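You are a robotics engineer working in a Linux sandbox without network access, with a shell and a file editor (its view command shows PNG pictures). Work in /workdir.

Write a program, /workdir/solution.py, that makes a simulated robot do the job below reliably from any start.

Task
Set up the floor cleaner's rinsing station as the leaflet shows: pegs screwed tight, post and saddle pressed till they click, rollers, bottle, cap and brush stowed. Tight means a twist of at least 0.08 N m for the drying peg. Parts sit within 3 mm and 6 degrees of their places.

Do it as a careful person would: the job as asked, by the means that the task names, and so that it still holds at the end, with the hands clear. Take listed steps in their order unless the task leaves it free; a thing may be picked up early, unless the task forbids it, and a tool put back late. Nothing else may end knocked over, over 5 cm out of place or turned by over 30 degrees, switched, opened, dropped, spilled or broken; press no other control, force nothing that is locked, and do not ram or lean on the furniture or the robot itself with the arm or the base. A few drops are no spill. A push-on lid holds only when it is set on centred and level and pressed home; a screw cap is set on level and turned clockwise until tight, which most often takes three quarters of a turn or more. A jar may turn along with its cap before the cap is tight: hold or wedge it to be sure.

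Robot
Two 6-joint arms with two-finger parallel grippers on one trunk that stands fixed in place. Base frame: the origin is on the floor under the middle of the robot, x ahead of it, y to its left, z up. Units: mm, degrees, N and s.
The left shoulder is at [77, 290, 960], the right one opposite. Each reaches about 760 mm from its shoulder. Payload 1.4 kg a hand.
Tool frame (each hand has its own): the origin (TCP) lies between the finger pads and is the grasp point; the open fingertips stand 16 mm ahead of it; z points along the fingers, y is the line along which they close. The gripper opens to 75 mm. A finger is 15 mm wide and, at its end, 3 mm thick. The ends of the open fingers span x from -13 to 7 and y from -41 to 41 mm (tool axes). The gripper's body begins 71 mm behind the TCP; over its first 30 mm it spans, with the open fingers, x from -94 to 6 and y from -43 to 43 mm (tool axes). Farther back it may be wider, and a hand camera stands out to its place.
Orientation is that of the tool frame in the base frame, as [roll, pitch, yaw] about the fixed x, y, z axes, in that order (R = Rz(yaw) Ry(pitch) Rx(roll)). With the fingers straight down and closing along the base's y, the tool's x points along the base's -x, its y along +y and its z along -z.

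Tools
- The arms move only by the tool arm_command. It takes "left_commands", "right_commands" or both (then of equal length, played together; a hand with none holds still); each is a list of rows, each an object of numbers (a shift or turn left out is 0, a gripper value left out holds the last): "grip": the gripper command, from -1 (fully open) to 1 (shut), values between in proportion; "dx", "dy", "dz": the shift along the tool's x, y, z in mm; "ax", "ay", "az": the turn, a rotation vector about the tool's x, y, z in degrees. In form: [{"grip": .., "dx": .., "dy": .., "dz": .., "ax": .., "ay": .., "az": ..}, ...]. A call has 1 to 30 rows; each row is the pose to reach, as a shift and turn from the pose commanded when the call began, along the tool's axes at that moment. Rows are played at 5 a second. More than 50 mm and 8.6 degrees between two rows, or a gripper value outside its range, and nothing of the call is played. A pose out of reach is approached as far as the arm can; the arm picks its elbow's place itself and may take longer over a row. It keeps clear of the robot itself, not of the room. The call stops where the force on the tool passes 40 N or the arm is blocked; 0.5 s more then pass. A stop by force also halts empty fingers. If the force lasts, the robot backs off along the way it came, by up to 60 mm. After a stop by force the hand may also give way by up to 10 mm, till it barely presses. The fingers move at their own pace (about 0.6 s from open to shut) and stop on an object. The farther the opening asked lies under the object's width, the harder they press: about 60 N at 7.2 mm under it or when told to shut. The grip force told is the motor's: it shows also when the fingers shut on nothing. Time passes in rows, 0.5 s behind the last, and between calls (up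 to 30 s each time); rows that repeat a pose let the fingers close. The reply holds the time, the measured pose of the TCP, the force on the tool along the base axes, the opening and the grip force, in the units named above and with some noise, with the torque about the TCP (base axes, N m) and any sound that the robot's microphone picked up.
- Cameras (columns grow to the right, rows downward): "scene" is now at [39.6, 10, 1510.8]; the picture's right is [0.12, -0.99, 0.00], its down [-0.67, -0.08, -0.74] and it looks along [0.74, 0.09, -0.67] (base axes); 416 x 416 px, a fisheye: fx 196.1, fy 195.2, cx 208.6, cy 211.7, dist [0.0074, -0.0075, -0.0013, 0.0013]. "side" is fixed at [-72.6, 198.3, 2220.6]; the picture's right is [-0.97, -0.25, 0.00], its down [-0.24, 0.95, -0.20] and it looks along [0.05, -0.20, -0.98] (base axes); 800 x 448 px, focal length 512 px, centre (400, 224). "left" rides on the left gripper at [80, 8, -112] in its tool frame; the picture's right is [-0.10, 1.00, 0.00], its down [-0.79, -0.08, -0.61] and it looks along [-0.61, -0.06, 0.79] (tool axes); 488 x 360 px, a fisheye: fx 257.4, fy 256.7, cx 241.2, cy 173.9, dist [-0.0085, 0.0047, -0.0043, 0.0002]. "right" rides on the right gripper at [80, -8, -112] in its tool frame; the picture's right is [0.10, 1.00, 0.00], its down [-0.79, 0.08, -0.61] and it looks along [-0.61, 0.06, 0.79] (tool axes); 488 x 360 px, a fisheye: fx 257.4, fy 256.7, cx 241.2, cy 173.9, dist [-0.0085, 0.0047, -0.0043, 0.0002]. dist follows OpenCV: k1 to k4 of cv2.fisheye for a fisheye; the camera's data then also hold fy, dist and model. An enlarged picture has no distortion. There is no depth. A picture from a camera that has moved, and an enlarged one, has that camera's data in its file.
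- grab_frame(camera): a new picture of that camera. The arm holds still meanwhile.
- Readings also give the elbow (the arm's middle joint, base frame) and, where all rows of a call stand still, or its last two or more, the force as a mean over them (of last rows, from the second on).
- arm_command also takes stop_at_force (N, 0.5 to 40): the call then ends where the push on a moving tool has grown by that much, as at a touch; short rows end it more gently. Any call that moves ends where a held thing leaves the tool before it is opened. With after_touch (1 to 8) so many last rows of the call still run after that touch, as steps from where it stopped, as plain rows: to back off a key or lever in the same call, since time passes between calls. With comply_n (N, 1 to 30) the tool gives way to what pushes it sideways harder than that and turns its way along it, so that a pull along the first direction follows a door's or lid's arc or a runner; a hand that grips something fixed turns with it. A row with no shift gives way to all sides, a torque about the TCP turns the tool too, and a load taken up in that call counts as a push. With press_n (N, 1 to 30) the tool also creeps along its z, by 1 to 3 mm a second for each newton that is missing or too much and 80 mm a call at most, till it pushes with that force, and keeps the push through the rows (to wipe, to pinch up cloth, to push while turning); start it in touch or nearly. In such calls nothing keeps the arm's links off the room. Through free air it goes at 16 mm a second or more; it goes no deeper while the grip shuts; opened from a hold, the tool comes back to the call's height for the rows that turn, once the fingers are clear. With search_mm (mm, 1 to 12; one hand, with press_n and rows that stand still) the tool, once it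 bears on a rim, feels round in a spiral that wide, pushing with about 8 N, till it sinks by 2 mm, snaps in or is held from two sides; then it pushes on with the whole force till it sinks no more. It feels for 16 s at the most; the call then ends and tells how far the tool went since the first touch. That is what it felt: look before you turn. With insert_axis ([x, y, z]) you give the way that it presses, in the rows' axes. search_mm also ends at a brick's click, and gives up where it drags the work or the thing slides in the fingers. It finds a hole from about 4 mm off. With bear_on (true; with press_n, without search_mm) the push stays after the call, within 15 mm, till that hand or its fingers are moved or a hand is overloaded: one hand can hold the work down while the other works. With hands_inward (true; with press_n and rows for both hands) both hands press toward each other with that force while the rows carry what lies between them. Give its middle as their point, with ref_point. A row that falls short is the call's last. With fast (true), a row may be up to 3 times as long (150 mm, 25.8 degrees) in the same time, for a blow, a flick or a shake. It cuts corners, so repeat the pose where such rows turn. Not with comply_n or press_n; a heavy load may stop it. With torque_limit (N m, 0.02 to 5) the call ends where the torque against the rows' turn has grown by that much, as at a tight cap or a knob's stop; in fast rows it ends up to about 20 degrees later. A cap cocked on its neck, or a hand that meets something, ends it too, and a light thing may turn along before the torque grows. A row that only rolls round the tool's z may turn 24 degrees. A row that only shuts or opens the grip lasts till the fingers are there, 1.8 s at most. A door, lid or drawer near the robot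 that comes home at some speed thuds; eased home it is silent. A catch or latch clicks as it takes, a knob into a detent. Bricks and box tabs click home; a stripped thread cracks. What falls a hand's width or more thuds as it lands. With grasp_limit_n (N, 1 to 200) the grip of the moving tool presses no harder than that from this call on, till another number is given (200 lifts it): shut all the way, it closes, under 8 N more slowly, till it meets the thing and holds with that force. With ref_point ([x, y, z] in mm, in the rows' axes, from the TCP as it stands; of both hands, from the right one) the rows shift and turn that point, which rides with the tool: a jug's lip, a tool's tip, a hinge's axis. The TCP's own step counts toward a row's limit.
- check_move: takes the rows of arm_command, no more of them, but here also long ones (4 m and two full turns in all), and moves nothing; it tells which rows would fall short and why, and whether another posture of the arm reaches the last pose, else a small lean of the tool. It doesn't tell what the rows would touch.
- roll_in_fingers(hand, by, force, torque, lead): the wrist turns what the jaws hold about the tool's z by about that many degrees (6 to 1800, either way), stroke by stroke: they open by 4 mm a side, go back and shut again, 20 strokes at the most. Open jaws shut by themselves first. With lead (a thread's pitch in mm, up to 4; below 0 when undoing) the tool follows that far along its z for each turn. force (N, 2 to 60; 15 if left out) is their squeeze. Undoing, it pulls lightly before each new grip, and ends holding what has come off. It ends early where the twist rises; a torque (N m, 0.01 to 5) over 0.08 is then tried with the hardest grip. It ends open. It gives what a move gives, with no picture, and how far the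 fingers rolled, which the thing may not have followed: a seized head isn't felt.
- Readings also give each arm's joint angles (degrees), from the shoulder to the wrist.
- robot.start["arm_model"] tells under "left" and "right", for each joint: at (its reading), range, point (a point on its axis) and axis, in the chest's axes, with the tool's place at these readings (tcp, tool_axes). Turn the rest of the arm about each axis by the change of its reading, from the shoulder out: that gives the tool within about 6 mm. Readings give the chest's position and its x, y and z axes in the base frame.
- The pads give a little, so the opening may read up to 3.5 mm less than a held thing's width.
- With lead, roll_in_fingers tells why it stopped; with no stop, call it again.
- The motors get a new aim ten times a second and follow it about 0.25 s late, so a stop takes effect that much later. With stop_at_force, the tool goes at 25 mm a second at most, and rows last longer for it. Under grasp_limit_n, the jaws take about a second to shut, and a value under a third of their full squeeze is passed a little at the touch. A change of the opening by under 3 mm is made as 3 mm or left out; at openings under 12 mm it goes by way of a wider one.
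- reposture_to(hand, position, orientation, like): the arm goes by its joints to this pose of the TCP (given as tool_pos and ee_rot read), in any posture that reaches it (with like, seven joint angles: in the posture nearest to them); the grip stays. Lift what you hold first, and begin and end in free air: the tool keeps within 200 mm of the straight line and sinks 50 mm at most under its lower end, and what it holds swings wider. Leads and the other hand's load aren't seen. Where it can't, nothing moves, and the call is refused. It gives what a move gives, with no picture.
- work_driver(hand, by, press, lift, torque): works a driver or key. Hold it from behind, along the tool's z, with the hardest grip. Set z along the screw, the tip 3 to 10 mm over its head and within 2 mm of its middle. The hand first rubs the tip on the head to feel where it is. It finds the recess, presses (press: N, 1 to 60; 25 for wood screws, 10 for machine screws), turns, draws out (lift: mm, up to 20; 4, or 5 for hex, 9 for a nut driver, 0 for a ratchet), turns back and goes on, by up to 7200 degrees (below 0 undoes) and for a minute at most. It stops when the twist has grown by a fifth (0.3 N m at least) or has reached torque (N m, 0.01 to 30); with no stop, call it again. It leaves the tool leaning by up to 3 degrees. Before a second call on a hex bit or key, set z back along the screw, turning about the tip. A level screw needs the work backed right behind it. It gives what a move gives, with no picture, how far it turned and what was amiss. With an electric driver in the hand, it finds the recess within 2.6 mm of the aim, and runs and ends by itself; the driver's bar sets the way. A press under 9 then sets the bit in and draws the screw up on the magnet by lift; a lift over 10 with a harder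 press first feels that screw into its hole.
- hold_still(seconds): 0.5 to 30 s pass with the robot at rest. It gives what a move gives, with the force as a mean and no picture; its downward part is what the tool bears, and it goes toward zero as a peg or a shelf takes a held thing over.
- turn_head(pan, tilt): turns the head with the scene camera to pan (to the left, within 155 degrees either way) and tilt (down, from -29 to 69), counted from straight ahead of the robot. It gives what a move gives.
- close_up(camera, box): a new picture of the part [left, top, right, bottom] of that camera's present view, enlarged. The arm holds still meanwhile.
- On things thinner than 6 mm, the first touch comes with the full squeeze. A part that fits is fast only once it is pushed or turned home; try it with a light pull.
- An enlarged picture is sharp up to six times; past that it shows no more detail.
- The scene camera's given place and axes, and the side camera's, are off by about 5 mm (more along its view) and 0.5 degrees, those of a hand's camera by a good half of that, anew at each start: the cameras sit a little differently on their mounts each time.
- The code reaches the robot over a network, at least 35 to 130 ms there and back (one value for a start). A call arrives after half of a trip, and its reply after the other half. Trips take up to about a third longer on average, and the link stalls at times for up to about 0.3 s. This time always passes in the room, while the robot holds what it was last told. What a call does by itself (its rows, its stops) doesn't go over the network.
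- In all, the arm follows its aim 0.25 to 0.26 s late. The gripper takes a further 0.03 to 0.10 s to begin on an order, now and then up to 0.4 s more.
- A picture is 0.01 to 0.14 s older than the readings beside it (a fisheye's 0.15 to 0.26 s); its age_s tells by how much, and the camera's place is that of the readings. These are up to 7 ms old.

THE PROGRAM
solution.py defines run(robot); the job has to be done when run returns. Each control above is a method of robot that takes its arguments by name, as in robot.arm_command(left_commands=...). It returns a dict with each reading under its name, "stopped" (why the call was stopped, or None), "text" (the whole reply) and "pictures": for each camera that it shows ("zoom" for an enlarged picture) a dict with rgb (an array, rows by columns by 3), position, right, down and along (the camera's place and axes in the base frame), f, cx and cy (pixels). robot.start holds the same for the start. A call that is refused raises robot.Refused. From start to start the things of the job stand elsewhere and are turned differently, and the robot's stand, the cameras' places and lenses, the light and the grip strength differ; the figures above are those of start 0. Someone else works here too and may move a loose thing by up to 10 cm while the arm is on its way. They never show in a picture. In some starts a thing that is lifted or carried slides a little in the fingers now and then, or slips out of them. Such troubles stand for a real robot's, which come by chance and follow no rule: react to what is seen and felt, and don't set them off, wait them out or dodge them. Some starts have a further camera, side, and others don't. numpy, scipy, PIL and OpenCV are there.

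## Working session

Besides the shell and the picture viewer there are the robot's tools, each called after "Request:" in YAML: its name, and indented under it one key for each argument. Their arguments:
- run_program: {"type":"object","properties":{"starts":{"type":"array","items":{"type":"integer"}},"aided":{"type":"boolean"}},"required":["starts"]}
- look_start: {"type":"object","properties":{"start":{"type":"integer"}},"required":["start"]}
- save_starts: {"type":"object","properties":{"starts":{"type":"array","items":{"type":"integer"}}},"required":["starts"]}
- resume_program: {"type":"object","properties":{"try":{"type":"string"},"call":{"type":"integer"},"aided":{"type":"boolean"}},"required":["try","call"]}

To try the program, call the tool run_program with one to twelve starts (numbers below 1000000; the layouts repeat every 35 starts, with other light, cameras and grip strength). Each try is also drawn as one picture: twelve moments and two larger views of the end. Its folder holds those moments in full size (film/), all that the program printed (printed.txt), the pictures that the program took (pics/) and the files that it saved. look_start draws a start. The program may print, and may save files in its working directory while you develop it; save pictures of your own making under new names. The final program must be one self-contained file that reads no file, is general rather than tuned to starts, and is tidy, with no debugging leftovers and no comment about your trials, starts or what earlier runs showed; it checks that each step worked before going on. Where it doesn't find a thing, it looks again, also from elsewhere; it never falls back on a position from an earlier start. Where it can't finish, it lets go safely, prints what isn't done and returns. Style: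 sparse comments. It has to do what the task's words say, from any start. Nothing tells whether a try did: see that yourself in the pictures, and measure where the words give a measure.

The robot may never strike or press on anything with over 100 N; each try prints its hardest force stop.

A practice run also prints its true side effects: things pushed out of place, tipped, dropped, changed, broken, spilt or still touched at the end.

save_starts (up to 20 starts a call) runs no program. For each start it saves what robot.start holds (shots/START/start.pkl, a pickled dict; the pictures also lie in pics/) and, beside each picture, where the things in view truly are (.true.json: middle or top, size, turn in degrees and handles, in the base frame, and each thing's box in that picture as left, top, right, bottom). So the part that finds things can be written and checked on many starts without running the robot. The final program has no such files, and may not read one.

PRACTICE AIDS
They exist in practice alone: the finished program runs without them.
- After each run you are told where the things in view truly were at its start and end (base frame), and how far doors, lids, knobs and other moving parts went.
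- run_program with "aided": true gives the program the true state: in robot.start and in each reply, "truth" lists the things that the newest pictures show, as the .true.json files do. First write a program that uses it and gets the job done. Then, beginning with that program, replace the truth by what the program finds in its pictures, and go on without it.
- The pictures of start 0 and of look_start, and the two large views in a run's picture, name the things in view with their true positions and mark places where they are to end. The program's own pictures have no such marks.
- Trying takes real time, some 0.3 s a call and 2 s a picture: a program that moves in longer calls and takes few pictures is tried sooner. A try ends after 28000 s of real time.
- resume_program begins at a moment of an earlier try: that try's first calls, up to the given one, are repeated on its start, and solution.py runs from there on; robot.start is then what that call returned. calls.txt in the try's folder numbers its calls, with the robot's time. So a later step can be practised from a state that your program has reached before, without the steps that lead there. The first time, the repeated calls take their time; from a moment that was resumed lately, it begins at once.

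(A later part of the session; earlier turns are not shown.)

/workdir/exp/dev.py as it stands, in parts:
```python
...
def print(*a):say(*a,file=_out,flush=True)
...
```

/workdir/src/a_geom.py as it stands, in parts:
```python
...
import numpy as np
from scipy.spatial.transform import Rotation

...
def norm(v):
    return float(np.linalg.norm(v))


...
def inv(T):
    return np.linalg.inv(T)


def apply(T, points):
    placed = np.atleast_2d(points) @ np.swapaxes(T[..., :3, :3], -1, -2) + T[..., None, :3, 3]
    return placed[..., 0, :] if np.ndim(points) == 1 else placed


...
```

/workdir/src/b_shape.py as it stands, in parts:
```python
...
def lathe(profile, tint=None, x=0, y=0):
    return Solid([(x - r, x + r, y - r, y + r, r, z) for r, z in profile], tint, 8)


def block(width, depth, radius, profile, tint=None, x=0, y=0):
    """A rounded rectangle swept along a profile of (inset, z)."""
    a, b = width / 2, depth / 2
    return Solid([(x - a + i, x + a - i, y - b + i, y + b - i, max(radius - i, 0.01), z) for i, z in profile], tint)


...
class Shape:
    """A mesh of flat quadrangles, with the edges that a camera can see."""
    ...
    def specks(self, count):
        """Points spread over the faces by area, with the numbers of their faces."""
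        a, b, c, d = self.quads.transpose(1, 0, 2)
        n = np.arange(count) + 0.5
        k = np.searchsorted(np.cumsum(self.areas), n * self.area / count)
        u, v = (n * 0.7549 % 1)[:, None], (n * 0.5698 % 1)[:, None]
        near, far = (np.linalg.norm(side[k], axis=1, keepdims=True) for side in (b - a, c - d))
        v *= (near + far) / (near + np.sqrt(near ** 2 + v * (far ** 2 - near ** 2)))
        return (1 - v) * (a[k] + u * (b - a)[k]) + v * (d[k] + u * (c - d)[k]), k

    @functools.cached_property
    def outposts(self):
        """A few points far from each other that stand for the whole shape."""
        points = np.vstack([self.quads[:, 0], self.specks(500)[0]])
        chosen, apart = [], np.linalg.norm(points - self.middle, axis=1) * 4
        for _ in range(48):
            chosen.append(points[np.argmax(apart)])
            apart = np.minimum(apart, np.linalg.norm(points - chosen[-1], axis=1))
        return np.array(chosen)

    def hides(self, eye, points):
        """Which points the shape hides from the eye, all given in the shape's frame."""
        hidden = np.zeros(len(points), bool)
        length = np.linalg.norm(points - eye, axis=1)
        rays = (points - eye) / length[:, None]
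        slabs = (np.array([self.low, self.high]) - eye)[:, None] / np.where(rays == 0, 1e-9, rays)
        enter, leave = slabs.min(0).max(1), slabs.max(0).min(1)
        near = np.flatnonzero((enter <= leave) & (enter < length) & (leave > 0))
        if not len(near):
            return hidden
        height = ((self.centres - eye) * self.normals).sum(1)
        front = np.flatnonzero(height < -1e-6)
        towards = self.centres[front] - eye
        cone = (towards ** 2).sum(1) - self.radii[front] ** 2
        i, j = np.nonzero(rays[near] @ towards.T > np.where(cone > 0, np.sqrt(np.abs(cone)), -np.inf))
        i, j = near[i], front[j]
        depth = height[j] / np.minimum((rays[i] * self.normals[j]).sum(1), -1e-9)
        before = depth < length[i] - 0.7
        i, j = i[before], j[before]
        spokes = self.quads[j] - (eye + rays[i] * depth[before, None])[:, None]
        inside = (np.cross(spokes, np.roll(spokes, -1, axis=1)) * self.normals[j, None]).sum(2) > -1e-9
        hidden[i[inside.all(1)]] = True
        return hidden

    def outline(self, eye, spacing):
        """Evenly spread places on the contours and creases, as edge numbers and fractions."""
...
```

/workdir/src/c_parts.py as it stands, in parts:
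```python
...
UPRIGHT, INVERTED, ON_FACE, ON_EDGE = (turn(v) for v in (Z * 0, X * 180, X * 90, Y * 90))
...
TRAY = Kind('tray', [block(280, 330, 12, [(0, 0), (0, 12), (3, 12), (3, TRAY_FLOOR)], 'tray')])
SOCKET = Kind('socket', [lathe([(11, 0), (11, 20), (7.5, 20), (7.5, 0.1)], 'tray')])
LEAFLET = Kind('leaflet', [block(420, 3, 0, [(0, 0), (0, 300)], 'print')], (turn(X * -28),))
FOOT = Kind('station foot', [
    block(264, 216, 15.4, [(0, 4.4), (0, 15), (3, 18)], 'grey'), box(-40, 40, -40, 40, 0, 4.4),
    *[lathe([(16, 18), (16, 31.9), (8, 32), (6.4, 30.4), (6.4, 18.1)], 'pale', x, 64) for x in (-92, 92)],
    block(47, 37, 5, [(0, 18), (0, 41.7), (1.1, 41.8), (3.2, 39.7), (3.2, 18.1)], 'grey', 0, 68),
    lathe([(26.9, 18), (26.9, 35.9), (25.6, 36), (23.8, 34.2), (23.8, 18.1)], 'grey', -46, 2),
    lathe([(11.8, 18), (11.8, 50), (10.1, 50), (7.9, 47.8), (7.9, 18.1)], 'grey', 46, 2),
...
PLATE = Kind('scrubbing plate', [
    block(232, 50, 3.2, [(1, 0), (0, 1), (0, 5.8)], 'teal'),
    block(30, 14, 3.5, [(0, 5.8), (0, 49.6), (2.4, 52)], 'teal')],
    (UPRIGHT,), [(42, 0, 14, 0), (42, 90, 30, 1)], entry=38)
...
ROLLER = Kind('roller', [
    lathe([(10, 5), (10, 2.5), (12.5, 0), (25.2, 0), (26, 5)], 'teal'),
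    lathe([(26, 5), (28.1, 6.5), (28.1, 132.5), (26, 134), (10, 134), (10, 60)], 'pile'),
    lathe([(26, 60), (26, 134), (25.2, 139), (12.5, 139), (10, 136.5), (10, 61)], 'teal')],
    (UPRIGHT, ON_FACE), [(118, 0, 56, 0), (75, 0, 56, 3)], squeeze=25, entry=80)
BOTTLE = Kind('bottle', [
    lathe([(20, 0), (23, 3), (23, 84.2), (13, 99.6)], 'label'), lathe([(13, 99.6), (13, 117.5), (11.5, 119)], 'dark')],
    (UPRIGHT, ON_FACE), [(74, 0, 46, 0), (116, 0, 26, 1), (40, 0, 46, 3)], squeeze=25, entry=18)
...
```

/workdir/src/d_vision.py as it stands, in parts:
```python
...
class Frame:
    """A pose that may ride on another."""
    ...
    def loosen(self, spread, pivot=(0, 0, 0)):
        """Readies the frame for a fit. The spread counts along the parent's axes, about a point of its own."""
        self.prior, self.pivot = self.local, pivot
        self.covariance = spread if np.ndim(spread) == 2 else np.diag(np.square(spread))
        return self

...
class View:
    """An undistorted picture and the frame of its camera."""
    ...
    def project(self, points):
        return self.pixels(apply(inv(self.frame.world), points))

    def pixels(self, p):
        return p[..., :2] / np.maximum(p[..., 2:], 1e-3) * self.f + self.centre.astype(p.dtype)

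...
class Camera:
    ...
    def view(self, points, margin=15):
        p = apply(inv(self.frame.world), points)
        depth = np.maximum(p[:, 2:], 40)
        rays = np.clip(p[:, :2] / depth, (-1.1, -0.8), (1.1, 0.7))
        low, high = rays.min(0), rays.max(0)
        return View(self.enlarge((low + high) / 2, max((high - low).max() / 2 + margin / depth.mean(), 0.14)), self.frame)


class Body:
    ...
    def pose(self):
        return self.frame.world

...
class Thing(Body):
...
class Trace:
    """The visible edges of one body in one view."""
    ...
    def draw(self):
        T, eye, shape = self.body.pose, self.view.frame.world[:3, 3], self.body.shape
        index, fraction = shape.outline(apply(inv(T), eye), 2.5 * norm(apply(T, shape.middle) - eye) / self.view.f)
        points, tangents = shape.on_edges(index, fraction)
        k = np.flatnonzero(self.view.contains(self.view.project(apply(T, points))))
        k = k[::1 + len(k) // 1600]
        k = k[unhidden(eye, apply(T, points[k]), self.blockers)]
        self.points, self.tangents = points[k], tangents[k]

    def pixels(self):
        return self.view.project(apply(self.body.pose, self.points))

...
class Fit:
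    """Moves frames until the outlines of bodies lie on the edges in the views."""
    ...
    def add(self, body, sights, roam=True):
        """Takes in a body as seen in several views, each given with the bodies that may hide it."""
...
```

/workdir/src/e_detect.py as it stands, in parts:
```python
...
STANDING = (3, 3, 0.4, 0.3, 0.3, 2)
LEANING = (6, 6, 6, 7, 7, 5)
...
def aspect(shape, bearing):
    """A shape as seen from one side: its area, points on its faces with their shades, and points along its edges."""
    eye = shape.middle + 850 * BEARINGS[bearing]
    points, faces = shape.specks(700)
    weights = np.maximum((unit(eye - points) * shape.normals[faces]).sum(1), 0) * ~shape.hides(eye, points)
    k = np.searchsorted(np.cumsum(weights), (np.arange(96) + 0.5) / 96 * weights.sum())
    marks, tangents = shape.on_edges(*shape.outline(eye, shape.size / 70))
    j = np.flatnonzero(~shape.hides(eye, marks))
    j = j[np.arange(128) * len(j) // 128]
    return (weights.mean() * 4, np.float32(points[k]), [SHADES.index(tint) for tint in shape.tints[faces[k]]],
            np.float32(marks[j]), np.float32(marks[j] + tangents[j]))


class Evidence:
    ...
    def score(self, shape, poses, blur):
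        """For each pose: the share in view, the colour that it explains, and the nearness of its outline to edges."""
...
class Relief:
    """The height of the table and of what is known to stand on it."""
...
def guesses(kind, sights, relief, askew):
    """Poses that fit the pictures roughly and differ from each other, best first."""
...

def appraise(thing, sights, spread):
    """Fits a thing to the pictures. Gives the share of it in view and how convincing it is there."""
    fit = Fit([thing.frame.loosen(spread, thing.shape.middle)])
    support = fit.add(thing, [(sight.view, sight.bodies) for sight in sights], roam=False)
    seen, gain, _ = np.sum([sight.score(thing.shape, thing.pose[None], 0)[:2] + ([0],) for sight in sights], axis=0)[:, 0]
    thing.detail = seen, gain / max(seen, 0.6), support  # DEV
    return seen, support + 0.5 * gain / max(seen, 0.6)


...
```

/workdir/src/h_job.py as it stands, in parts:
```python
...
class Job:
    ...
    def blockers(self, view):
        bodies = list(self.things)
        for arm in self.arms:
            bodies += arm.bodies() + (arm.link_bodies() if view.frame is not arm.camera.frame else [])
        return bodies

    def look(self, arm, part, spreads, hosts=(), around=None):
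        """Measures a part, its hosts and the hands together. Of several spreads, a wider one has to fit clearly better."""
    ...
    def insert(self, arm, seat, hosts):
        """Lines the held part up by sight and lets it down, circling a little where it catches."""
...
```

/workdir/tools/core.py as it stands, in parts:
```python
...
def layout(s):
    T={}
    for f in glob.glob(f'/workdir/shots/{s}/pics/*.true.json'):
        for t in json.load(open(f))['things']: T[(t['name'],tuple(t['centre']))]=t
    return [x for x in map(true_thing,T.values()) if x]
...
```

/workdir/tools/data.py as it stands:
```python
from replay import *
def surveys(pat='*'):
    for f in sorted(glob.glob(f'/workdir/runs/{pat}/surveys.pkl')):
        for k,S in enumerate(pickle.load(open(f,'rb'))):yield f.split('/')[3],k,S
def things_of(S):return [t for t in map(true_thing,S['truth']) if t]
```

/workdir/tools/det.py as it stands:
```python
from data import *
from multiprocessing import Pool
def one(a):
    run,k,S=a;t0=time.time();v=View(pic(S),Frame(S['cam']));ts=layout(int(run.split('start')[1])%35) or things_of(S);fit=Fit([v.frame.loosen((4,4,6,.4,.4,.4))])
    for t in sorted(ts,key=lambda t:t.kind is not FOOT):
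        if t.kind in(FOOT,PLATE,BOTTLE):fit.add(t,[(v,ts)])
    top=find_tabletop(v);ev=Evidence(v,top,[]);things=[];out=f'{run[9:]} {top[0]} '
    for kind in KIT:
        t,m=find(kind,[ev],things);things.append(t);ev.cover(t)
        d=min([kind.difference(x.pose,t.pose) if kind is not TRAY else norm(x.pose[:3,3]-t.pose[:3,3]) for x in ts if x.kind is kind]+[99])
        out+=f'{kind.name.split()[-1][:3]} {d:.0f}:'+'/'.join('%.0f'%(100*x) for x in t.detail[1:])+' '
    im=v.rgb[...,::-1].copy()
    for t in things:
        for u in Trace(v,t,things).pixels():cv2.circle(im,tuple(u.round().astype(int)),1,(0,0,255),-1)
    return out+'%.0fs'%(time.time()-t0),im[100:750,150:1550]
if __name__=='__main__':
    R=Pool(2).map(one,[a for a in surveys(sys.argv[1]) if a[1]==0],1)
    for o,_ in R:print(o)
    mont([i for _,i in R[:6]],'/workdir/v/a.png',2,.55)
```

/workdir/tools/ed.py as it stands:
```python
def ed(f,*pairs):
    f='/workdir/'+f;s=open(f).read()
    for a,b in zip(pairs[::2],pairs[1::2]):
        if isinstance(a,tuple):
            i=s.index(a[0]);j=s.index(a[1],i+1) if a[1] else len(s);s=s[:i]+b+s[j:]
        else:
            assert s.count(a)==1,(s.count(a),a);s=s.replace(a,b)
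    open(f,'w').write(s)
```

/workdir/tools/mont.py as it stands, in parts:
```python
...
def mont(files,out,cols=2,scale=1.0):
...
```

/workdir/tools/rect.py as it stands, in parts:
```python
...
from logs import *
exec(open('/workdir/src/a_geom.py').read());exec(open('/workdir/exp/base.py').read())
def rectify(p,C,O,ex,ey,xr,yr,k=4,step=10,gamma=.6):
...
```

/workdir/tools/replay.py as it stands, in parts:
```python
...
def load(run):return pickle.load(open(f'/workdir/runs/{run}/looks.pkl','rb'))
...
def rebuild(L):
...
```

View /workdir/v/a.png

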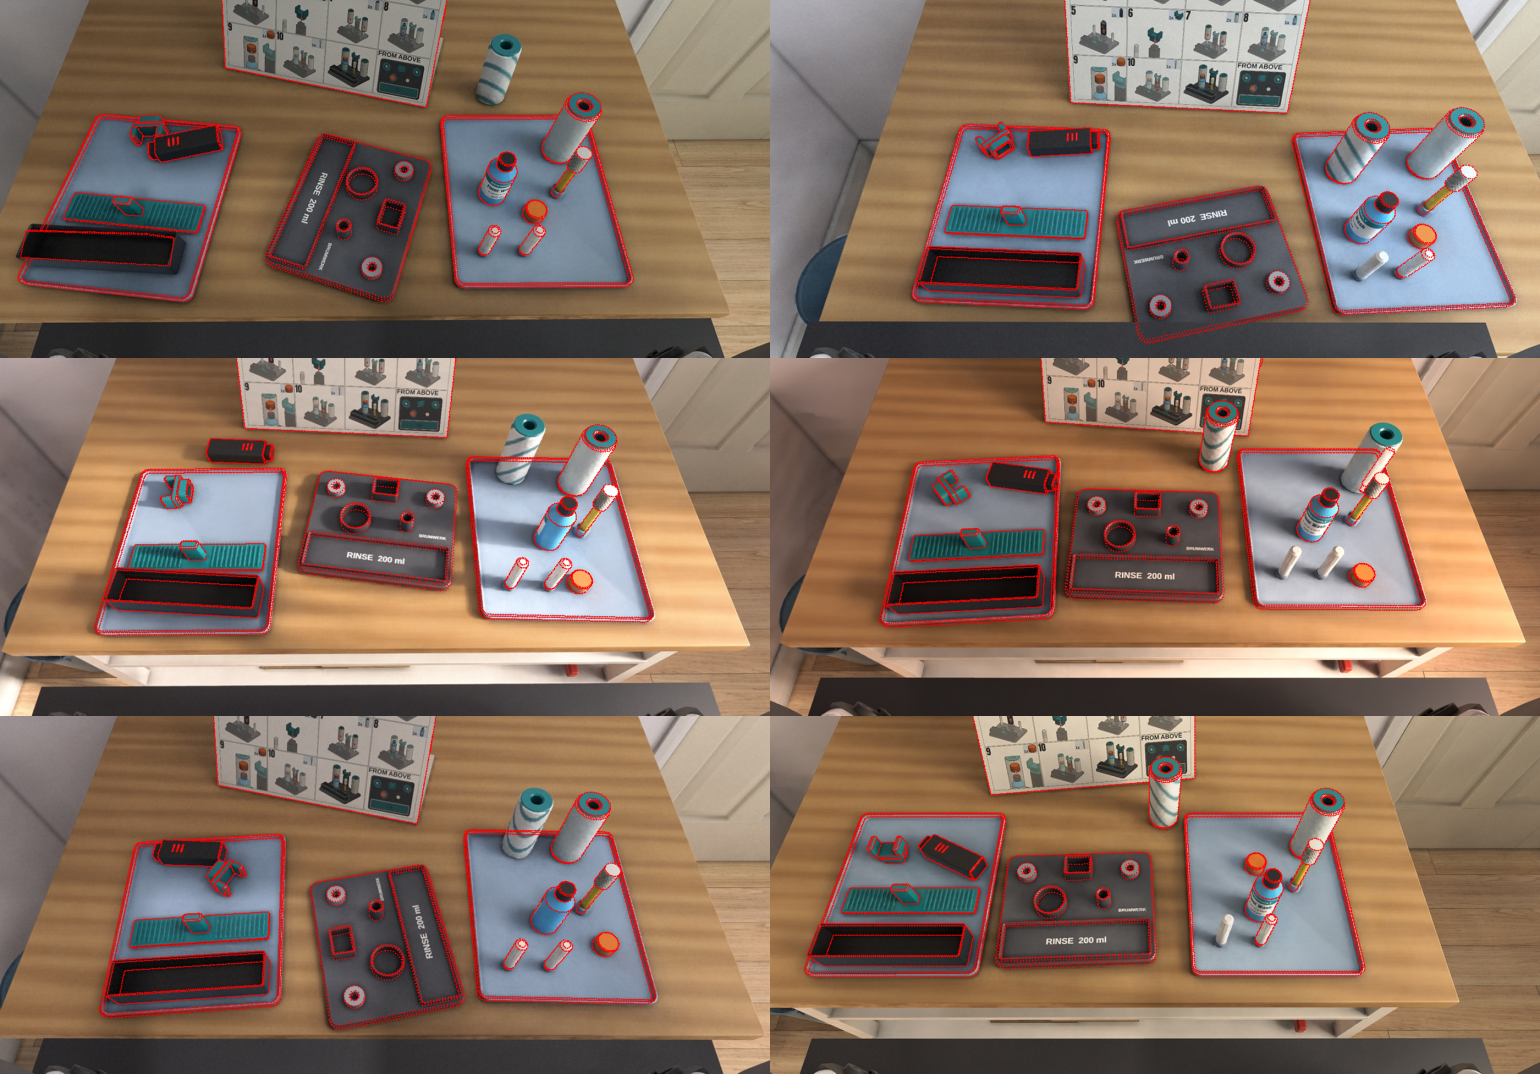

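```bash
cd /workdir; PYTHONPATH=tools python3 - <<'E'
from ed import ed
ed('src/b_shape.py',"0.7549 %","0.754877666 %","0.5698 %","0.569840291 %",
"    def hides(self",'''    @functools.cached_property
    def bulk(self):
        """The mean area of its silhouette, roughly."""
        return ConvexHull(self.quads.reshape(-1, 3)).area / 4

    def hides(self''')
ed('src/a_geom.py',"from scipy.spatial.t","from scipy.spatial import ConvexHull\nfrom scipy.spatial.t")
ed('src/d_vision.py',"""        k = k[::1 + len(k) // 1600]
""","""        stride = 1 + len(k) // 1600
        k = k[::stride]
""",
"""        index, fraction = shape.outline(apply(inv(T), eye), 2.5 * norm(apply(T, shape.middle) - eye) / self.view.f)
""","""        spacing = 2.5 * norm(self.body.middle - eye) / self.view.f
        index, fraction = shape.outline(apply(inv(T), eye), spacing)
""",
"self.points, self.tangents = points[k], tangents[k]","self.points, self.tangents, self.length = points[k], tangents[k], len(k) * stride * spacing")
ed('src/e_detect.py',"weights.mean() * 4,","weights.mean() * shape.area / shape.bulk,",
("def appraise",None),'''Match = collections.namedtuple('Match', 'merit seen colour support pose')


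def appraise(kind, T, sights, spread):
    """Fits a thing to the pictures. Its merit is how much of them it explains."""
    thing, shape = Thing(kind, T), kind.shape
    fit = Fit([thing.frame.loosen(spread, shape.middle)])
    support = fit.add(thing, [(sight.view, sight.bodies) for sight in sights], roam=False)
    seen, gain = np.mean([sight.score(shape, thing.pose[None], 0)[:2] for sight in sights], axis=(0, 2))
    length = sum(trace.length for trace in fit.traces) / len(sights) / (3 * shape.size + 4 * math.sqrt(shape.bulk))
    return Match(gain + 2 * (support - 0.25) * math.sqrt(length), seen, gain / max(seen, 0.2), support, thing.pose)


def find(kind, sights, things, hints=()):
    """The best match for a thing of this kind in what the known things leave unexplained."""
    relief = Relief([thing for thing in things if thing.kind not in (SOCKET, LEAFLET) and kind.grips])
    matches = [appraise(kind, T, sights, STANDING) for T in [*guesses(kind, sights, relief, False), *hints]]
    best = max(matches, key=lambda match: match.merit)
    if kind.grips and (len(sights) > 1 or best.support < 0.48):
        matches = [appraise(kind, T, sights, LEANING) for T in [*guesses(kind, sights, relief, True), best.pose]]
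        best = max([best] + [match for match in matches if match.merit > best.merit + 0.1], key=lambda match: match.merit)
    return best
''')
ed('tools/det.py',"t,m=find(kind,[ev],things);","m=find(kind,[ev],things);t=Thing(kind,m.pose);","t.detail[1:]","(m.merit,m.colour,m.support)")
E
python3 tools/det.py '014*'
```

```text
1 [ 190. -550.] tra 3:159/86/55 tra 3:112/45/53 foo 1:212/85/60 lea 99:137/89/72 pla 2:155/78/67 tro 12:124/61/53 rol 1:124/41/68 rol 1:115/43/63 bot 1:101/29/67 pos 1:149/66/70 sad 2:109/52/53 cap 0:128/52/65 bru 1:79/32/62 peg 1:95/41/66 peg 1:90/38/63 13s
12 [ 150. -700.] tra 3:135/54/59 tra 2:121/35/60 foo 1:197/98/52 lea 99:146/82/79 pla 1:176/86/73 tro 3:141/72/54 rol 1:124/44/67 rol 1:111/35/65 bot 0:96/27/65 pos 1:146/71/65 sad 2:121/45/54 cap 1:121/49/63 bru 1:71/30/56 peg 1:86/36/61 peg 1:90/40/61 12s
2 [ 240. -600.] tra 2:123/44/58 tra 4:106/50/48 foo 1:202/72/61 lea 99:151/106/83 pla 1:141/70/63 tro 2:134/69/53 rol 1:112/44/61 rol 2:102/32/61 bot 1:115/49/64 pos 1:143/62/68 sad 1:134/54/58 cap 1:89/20/61 bru 1:69/27/56 peg 1:91/48/56 peg 0:81/40/55 8s
35 [ 240. -600.] tra 3:140/75/52 tra 3:120/42/57 foo 1:218/74/65 lea 99:146/115/76 pla 1:173/74/78 tro 1:144/79/53 rol 1:106/28/65 rol 1:78/12/59 bot 1:92/26/64 pos 2:157/68/72 sad 56:107/51/48 cap 1:110/43/60 bru 1:66/29/53 peg 1:81/33/60 peg 1:78/33/58 9s
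4 [ 190. -600.] tra 4:124/66/49 tra 2:121/43/57 foo 1:187/91/52 lea 99:133/88/68 pla 1:165/71/75 tro 0:134/63/55 rol 1:118/45/63 rol 1:115/41/64 bot 1:111/45/64 pos 1:131/61/63 sad 1:100/42/50 cap 1:121/53/61 bru 2:72/28/58 peg 1:95/42/65 peg 1:92/40/63 8s
5 [ 240. -500.] tra 3:175/86/61 tra 2:120/39/59 foo 1:217/83/62 lea 99:147/111/79 pla 1:168/75/75 tro 2:135/66/55 rol 2:125/48/65 rol 1:107/35/62 bot 1:87/24/62 pos 1:131/43/73 sad 1:127/58/54 cap 1:138/56/68 bru 1:59/15/59 peg 0:82/37/58 peg 1:82/38/58 8s
6 [ 290. -500.] tra 4:141/71/54 tra 1:105/42/51 foo 1:217/77/64 lea 99:148/119/76 pla 1:159/72/73 tro 4:121/63/51 rol 1:97/28/61 rol 1:93/30/58 bot 0:106/40/64 pos 2:114/39/65 sad 2:123/52/53 cap 1:125/51/64 bru 1:78/29/62 peg 0:86/43/56 peg 1:81/40/55 8s
7 [ 240. -600.] tra 4:163/87/56 tra 2:133/46/61 foo 2:200/75/61 lea 99:155/113/84 pla 1:168/72/76 tro 3:132/65/54 rol 1:107/46/57 rol 1:71/19/52 bot 0:99/31/65 pos 1:127/48/68 sad 1:122/52/55 cap 2:123/50/64 bru 1:59/20/55 peg 1:93/41/63 peg 1:85/43/57 8s
8 [ 285. -550.] tra 1:135/68/53 tra 2:121/40/58 foo 2:210/77/62 lea 99:140/109/76 pla 1:164/69/76 tro 3:147/74/57 rol 1:130/53/65 rol 1:106/42/59 bot 0:104/35/66 pos 1:136/51/70 sad 1:115/54/50 cap 1:77/55/63 bru 2:87/35/64 peg 1:104/48/66 peg 0:96/42/65 8s
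9 [ 240. -650.] tra 4:143/80/51 tra 2:100/37/51 foo 2:185/77/55 lea 99:139/109/76 pla 1:155/70/71 tro 1:133/70/52 rol 3:120/45/65 rol 1:101/32/61 bot 1:91/34/59 pos 1:137/61/66 sad 2:105/44/53 cap 1:126/55/63 bru 2:73/27/60 peg 1:103/45/67 peg 1:95/37/67 8s
```

```bash
cd /workdir; cat > tools/crop.py <<'E'
from data import *
def crop(run,k,which=(0,),size=380,LL={}):
    if run not in LL:LL[run]=load(run)
    L=LL[run][k];job,arm,part,hosts=rebuild(L);job.look(arm,part,L['spreads'],hosts);fit,views=job.last_fit;out=[]
    for w in which:
        v=views[w];uv=v.project(apply(part.pose,part.shape.outposts));c=(uv.min(0)+uv.max(0))/2;s=size/(np.ptp(uv,axis=0).max()*1.15)
        M=np.array([[s,0,size/2-s*c[0]],[0,s,size/2-s*c[1]]]);im=cv2.warpAffine((255*(v.rgb[...,::-1]/255.)**.7).astype('u1'),M,(size,size),flags=cv2.INTER_CUBIC)
        for t in fit.traces:
            if t.view is v and t.body is part:
                for u in t.pixels()[::2]*s+M[:,2]:cv2.circle(im,tuple(int(x) for x in u*16),10,(0,0,255),-1,cv2.LINE_AA,4)
        out.append(im)
    return out
def which(run,name,LL={}):
    return [k for k,L in enumerate(load(run)) if name in L['things'][L['part']][0]]
E
cat > /tmp/a.py <<'E'
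import sys;sys.path.insert(0,'/workdir/tools')
from crop import *
ims=[]
for s in(35,1,5,6):r=f'014_start{s}';ims+=crop(r,which(r,'saddle')[0],(0,1))
r='014_start5';k=which(r,'roller');ims+=crop(r,k[0],(0,1))+crop(r,k[4],(0,1))
mont(ims,'/workdir/v/a.png',4)
E
python3 /tmp/a.py
```

```text
(no output)
```

View /workdir/v/a.png

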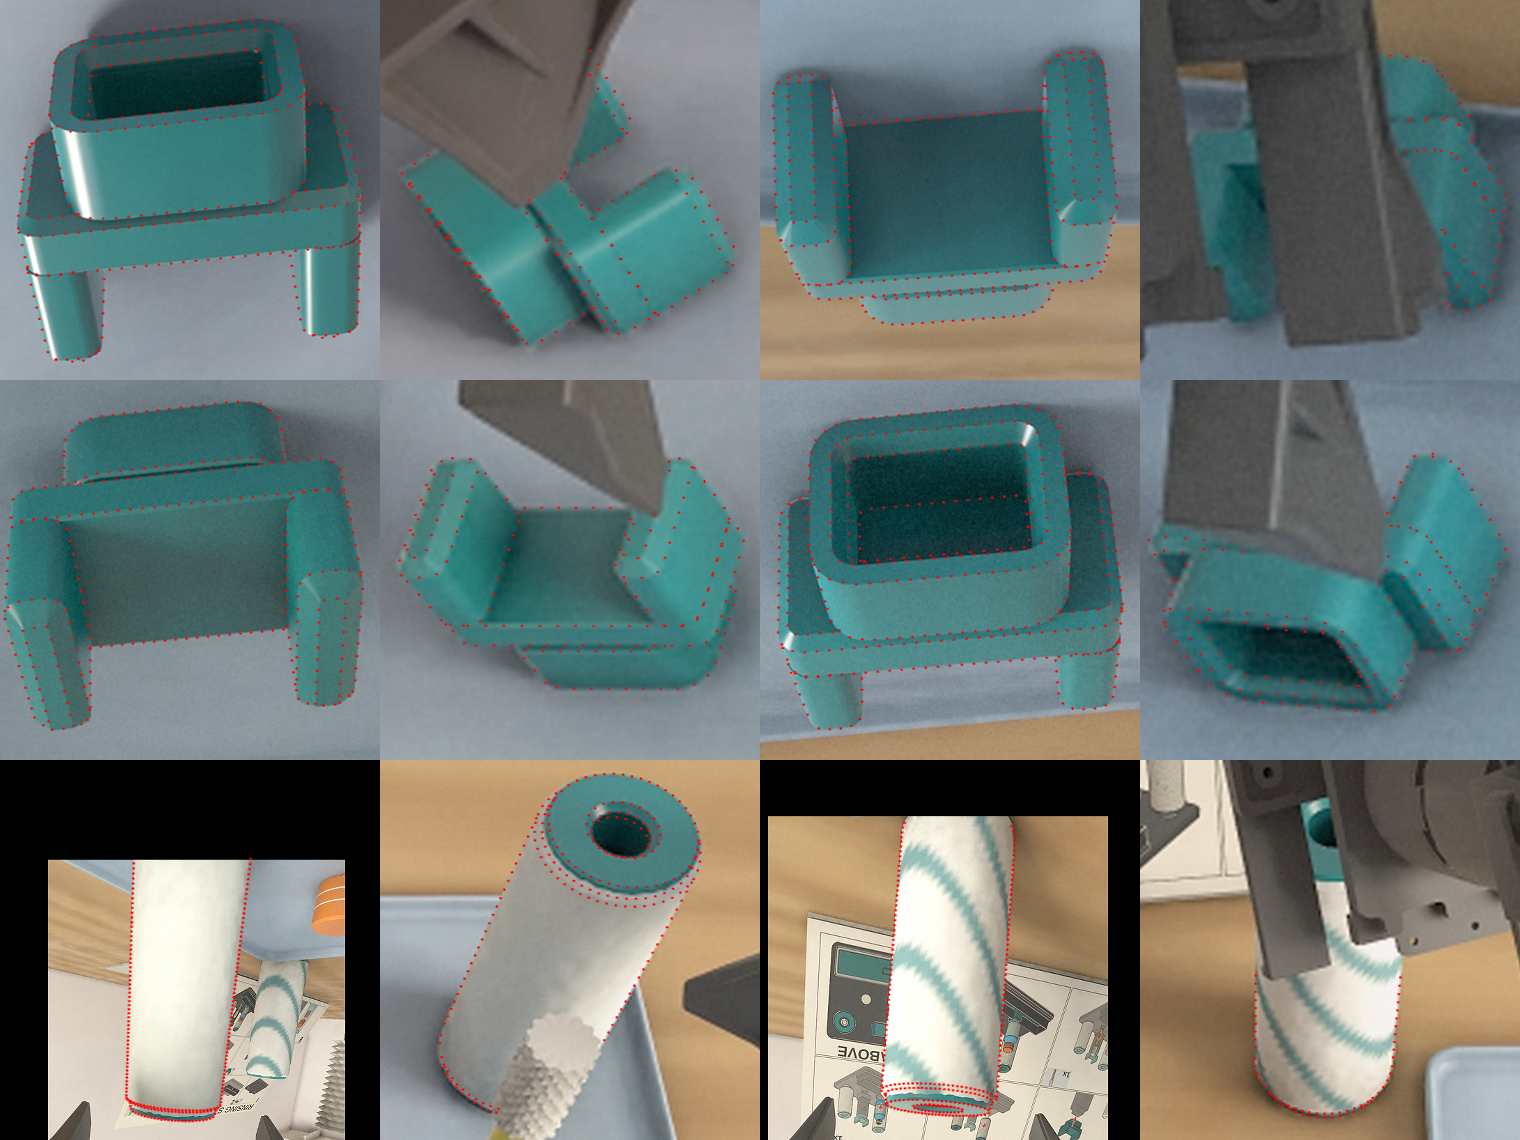

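```bash
cd /workdir; cat > /tmp/a.py <<'E'
import sys;sys.path.insert(0,'/workdir/tools')
from crop import *
from multiprocessing import Pool
def roller(r,rc,h,h2,top):
    return Shape(lathe([(10,h),(10,2.4),(12.5,0),(rc,0),(rc,h)],'teal'),lathe([(rc+.5,h),(r,h2),(r,top-h2),(rc+.5,top-h),(10,top-h),(10,60)],'pile'),lathe([(rc,60),(rc,top),(12.5,top),(10,top-2.4),(10,61)],'teal'))
D=[]
for s in(35,2,5,7,8):
    r=f'014_start{s}';LL=load(r)
    for k in which(r,'roller'):
        if LL[k]['hosts']:
            job,arm,part,hosts=rebuild(LL[k]);job.look(arm,part,LL[k]['spreads'][:1],hosts);D.append((job,part,job.last_fit[1],part.pose))
def f(p):
    sh=roller(*p);c=[]
    for job,part,views,T in D:
        b=Body(sh,Frame(T).loosen((3,3,2,1,1,1),sh.middle));fit=Fit([b.frame]);fit.add(b,[(v,[x for x in job.blockers(v) if x is not part]) for v in views],False);c.append((fit.cost,fit.support(b)))
    return np.mean(c,0)
p=np.array([27.3,25,2.7,7,139.])
with Pool(2) as P:
  for it in range(2):
    for i,d in enumerate((.35,.5,.2,1.5,.6)):
        c=[p+np.eye(5)[i]*d*k for k in(-2,-1,0,1)] if i!=2 else [np.r_[p[:2],h,p[3:]] for h in(2.5,3,3.6,4.3)];r=P.map(f,c);k=np.argmin([x[0] for x in r]);p=c[k]
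    print(p,r[k])
E
python3 /tmp/a.py
```

```text
[ 27.65  25.5    2.5    7.   139.  ] [-157.27    0.63]
[ 28.   25.5   2.5   7.  139. ] [-172.03    0.66]
```

```bash
cd /workdir; PYTHONPATH=tools python3 - <<'E'
from ed import ed
ed('src/c_parts.py',("    lathe([(10, 5), (10, 2.5)","    (UPRIGHT, ON_FACE), [(118"),
"""    lathe([(10, 2.5), (12.5, 0), (25.5, 0), (25.5, 2.5)], 'teal'),
    lathe([(26, 2.5), (28, 7), (28, 132), (26, 136.5), (10, 136.5), (10, 60)], 'pile'),
    lathe([(25.5, 60), (25.5, 139), (12.5, 139), (10, 136.5), (10, 61)], 'teal')],
""")
E
cat > /tmp/a.py <<'E'
import sys;sys.path.insert(0,'/workdir/tools')
from crop import *
from multiprocessing import Pool
D=[]
for run,k,S in surveys():
    if k:continue
    v=View(pic(S),Frame(S['cam']));ts=layout(int(run.split('start')[1])%35)
    D.append((v,ts,v.frame.local))
print({tuple(t['size']) for t in S['truth'] if 'tray' in t['name']})
def f(p):
    a,b,r,i0,h,w,i1,fl=p;sh=Shape(block(a,b,r,[(i0,0),(0,h),(w,h),(i1,fl)],'tray'));c=[]
    for v,ts,C in D:
        v.frame.local=C;fit=Fit([v.frame.loosen((4,4,6,.4,.4,.4))])
        for t in ts:
            if t.kind is TRAY:t.shape=sh
        for kind in(FOOT,PLATE,BOTTLE,TRAY):
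            for t in ts:
                if t.kind is kind:fit.add(t,[(v,ts)],kind is FOOT)
        c.append([fit.support(t) for t in ts if t.kind is TRAY])
    return np.mean(c)
p=np.array([280,330,12,0,12,3,3,4.])
with Pool(2) as P:
  print(f(p))
  for it in range(2):
    for i,d in enumerate((.8,.8,2,1,.7,.6,1,.7)):
        c=[p+np.eye(8)[i]*d*k for k in(-1,0,1,2)];r=P.map(f,c);k=np.argmax(r);p=c[k]
    print(p,r[k])
v,ts,C=D[5];f(p);ims=[]
for t in ts:
    if t.kind is TRAY:
        uv=Trace(v,t,ts).pixels()
        for c in(uv[np.argmax(uv.sum(1))],uv[np.argmin(uv.sum(1))]):
            s=5;M=np.array([[s,0,190-s*c[0]],[0,s,190-s*c[1]]]);im=cv2.warpAffine(v.rgb[...,::-1],M,(380,380),flags=cv2.INTER_CUBIC)
            for u in uv[::2]*s+M[:,2]:cv2.circle(im,tuple(int(x) for x in u*16),10,(0,0,255),-1,cv2.LINE_AA,4)
            ims.append(im)
mont(ims,'/workdir/v/a.png',4)
E
python3 /tmp/a.py
```

```text
{(280.0, 330.0, 24.0)}
0.4721717298030853
[279.2 331.6  16.    2.   12.    2.4   5.    5.4] 0.5763506412506103
[280.  332.4  16.    3.   12.    3.    5.    5.4] 0.5942512854933739
```

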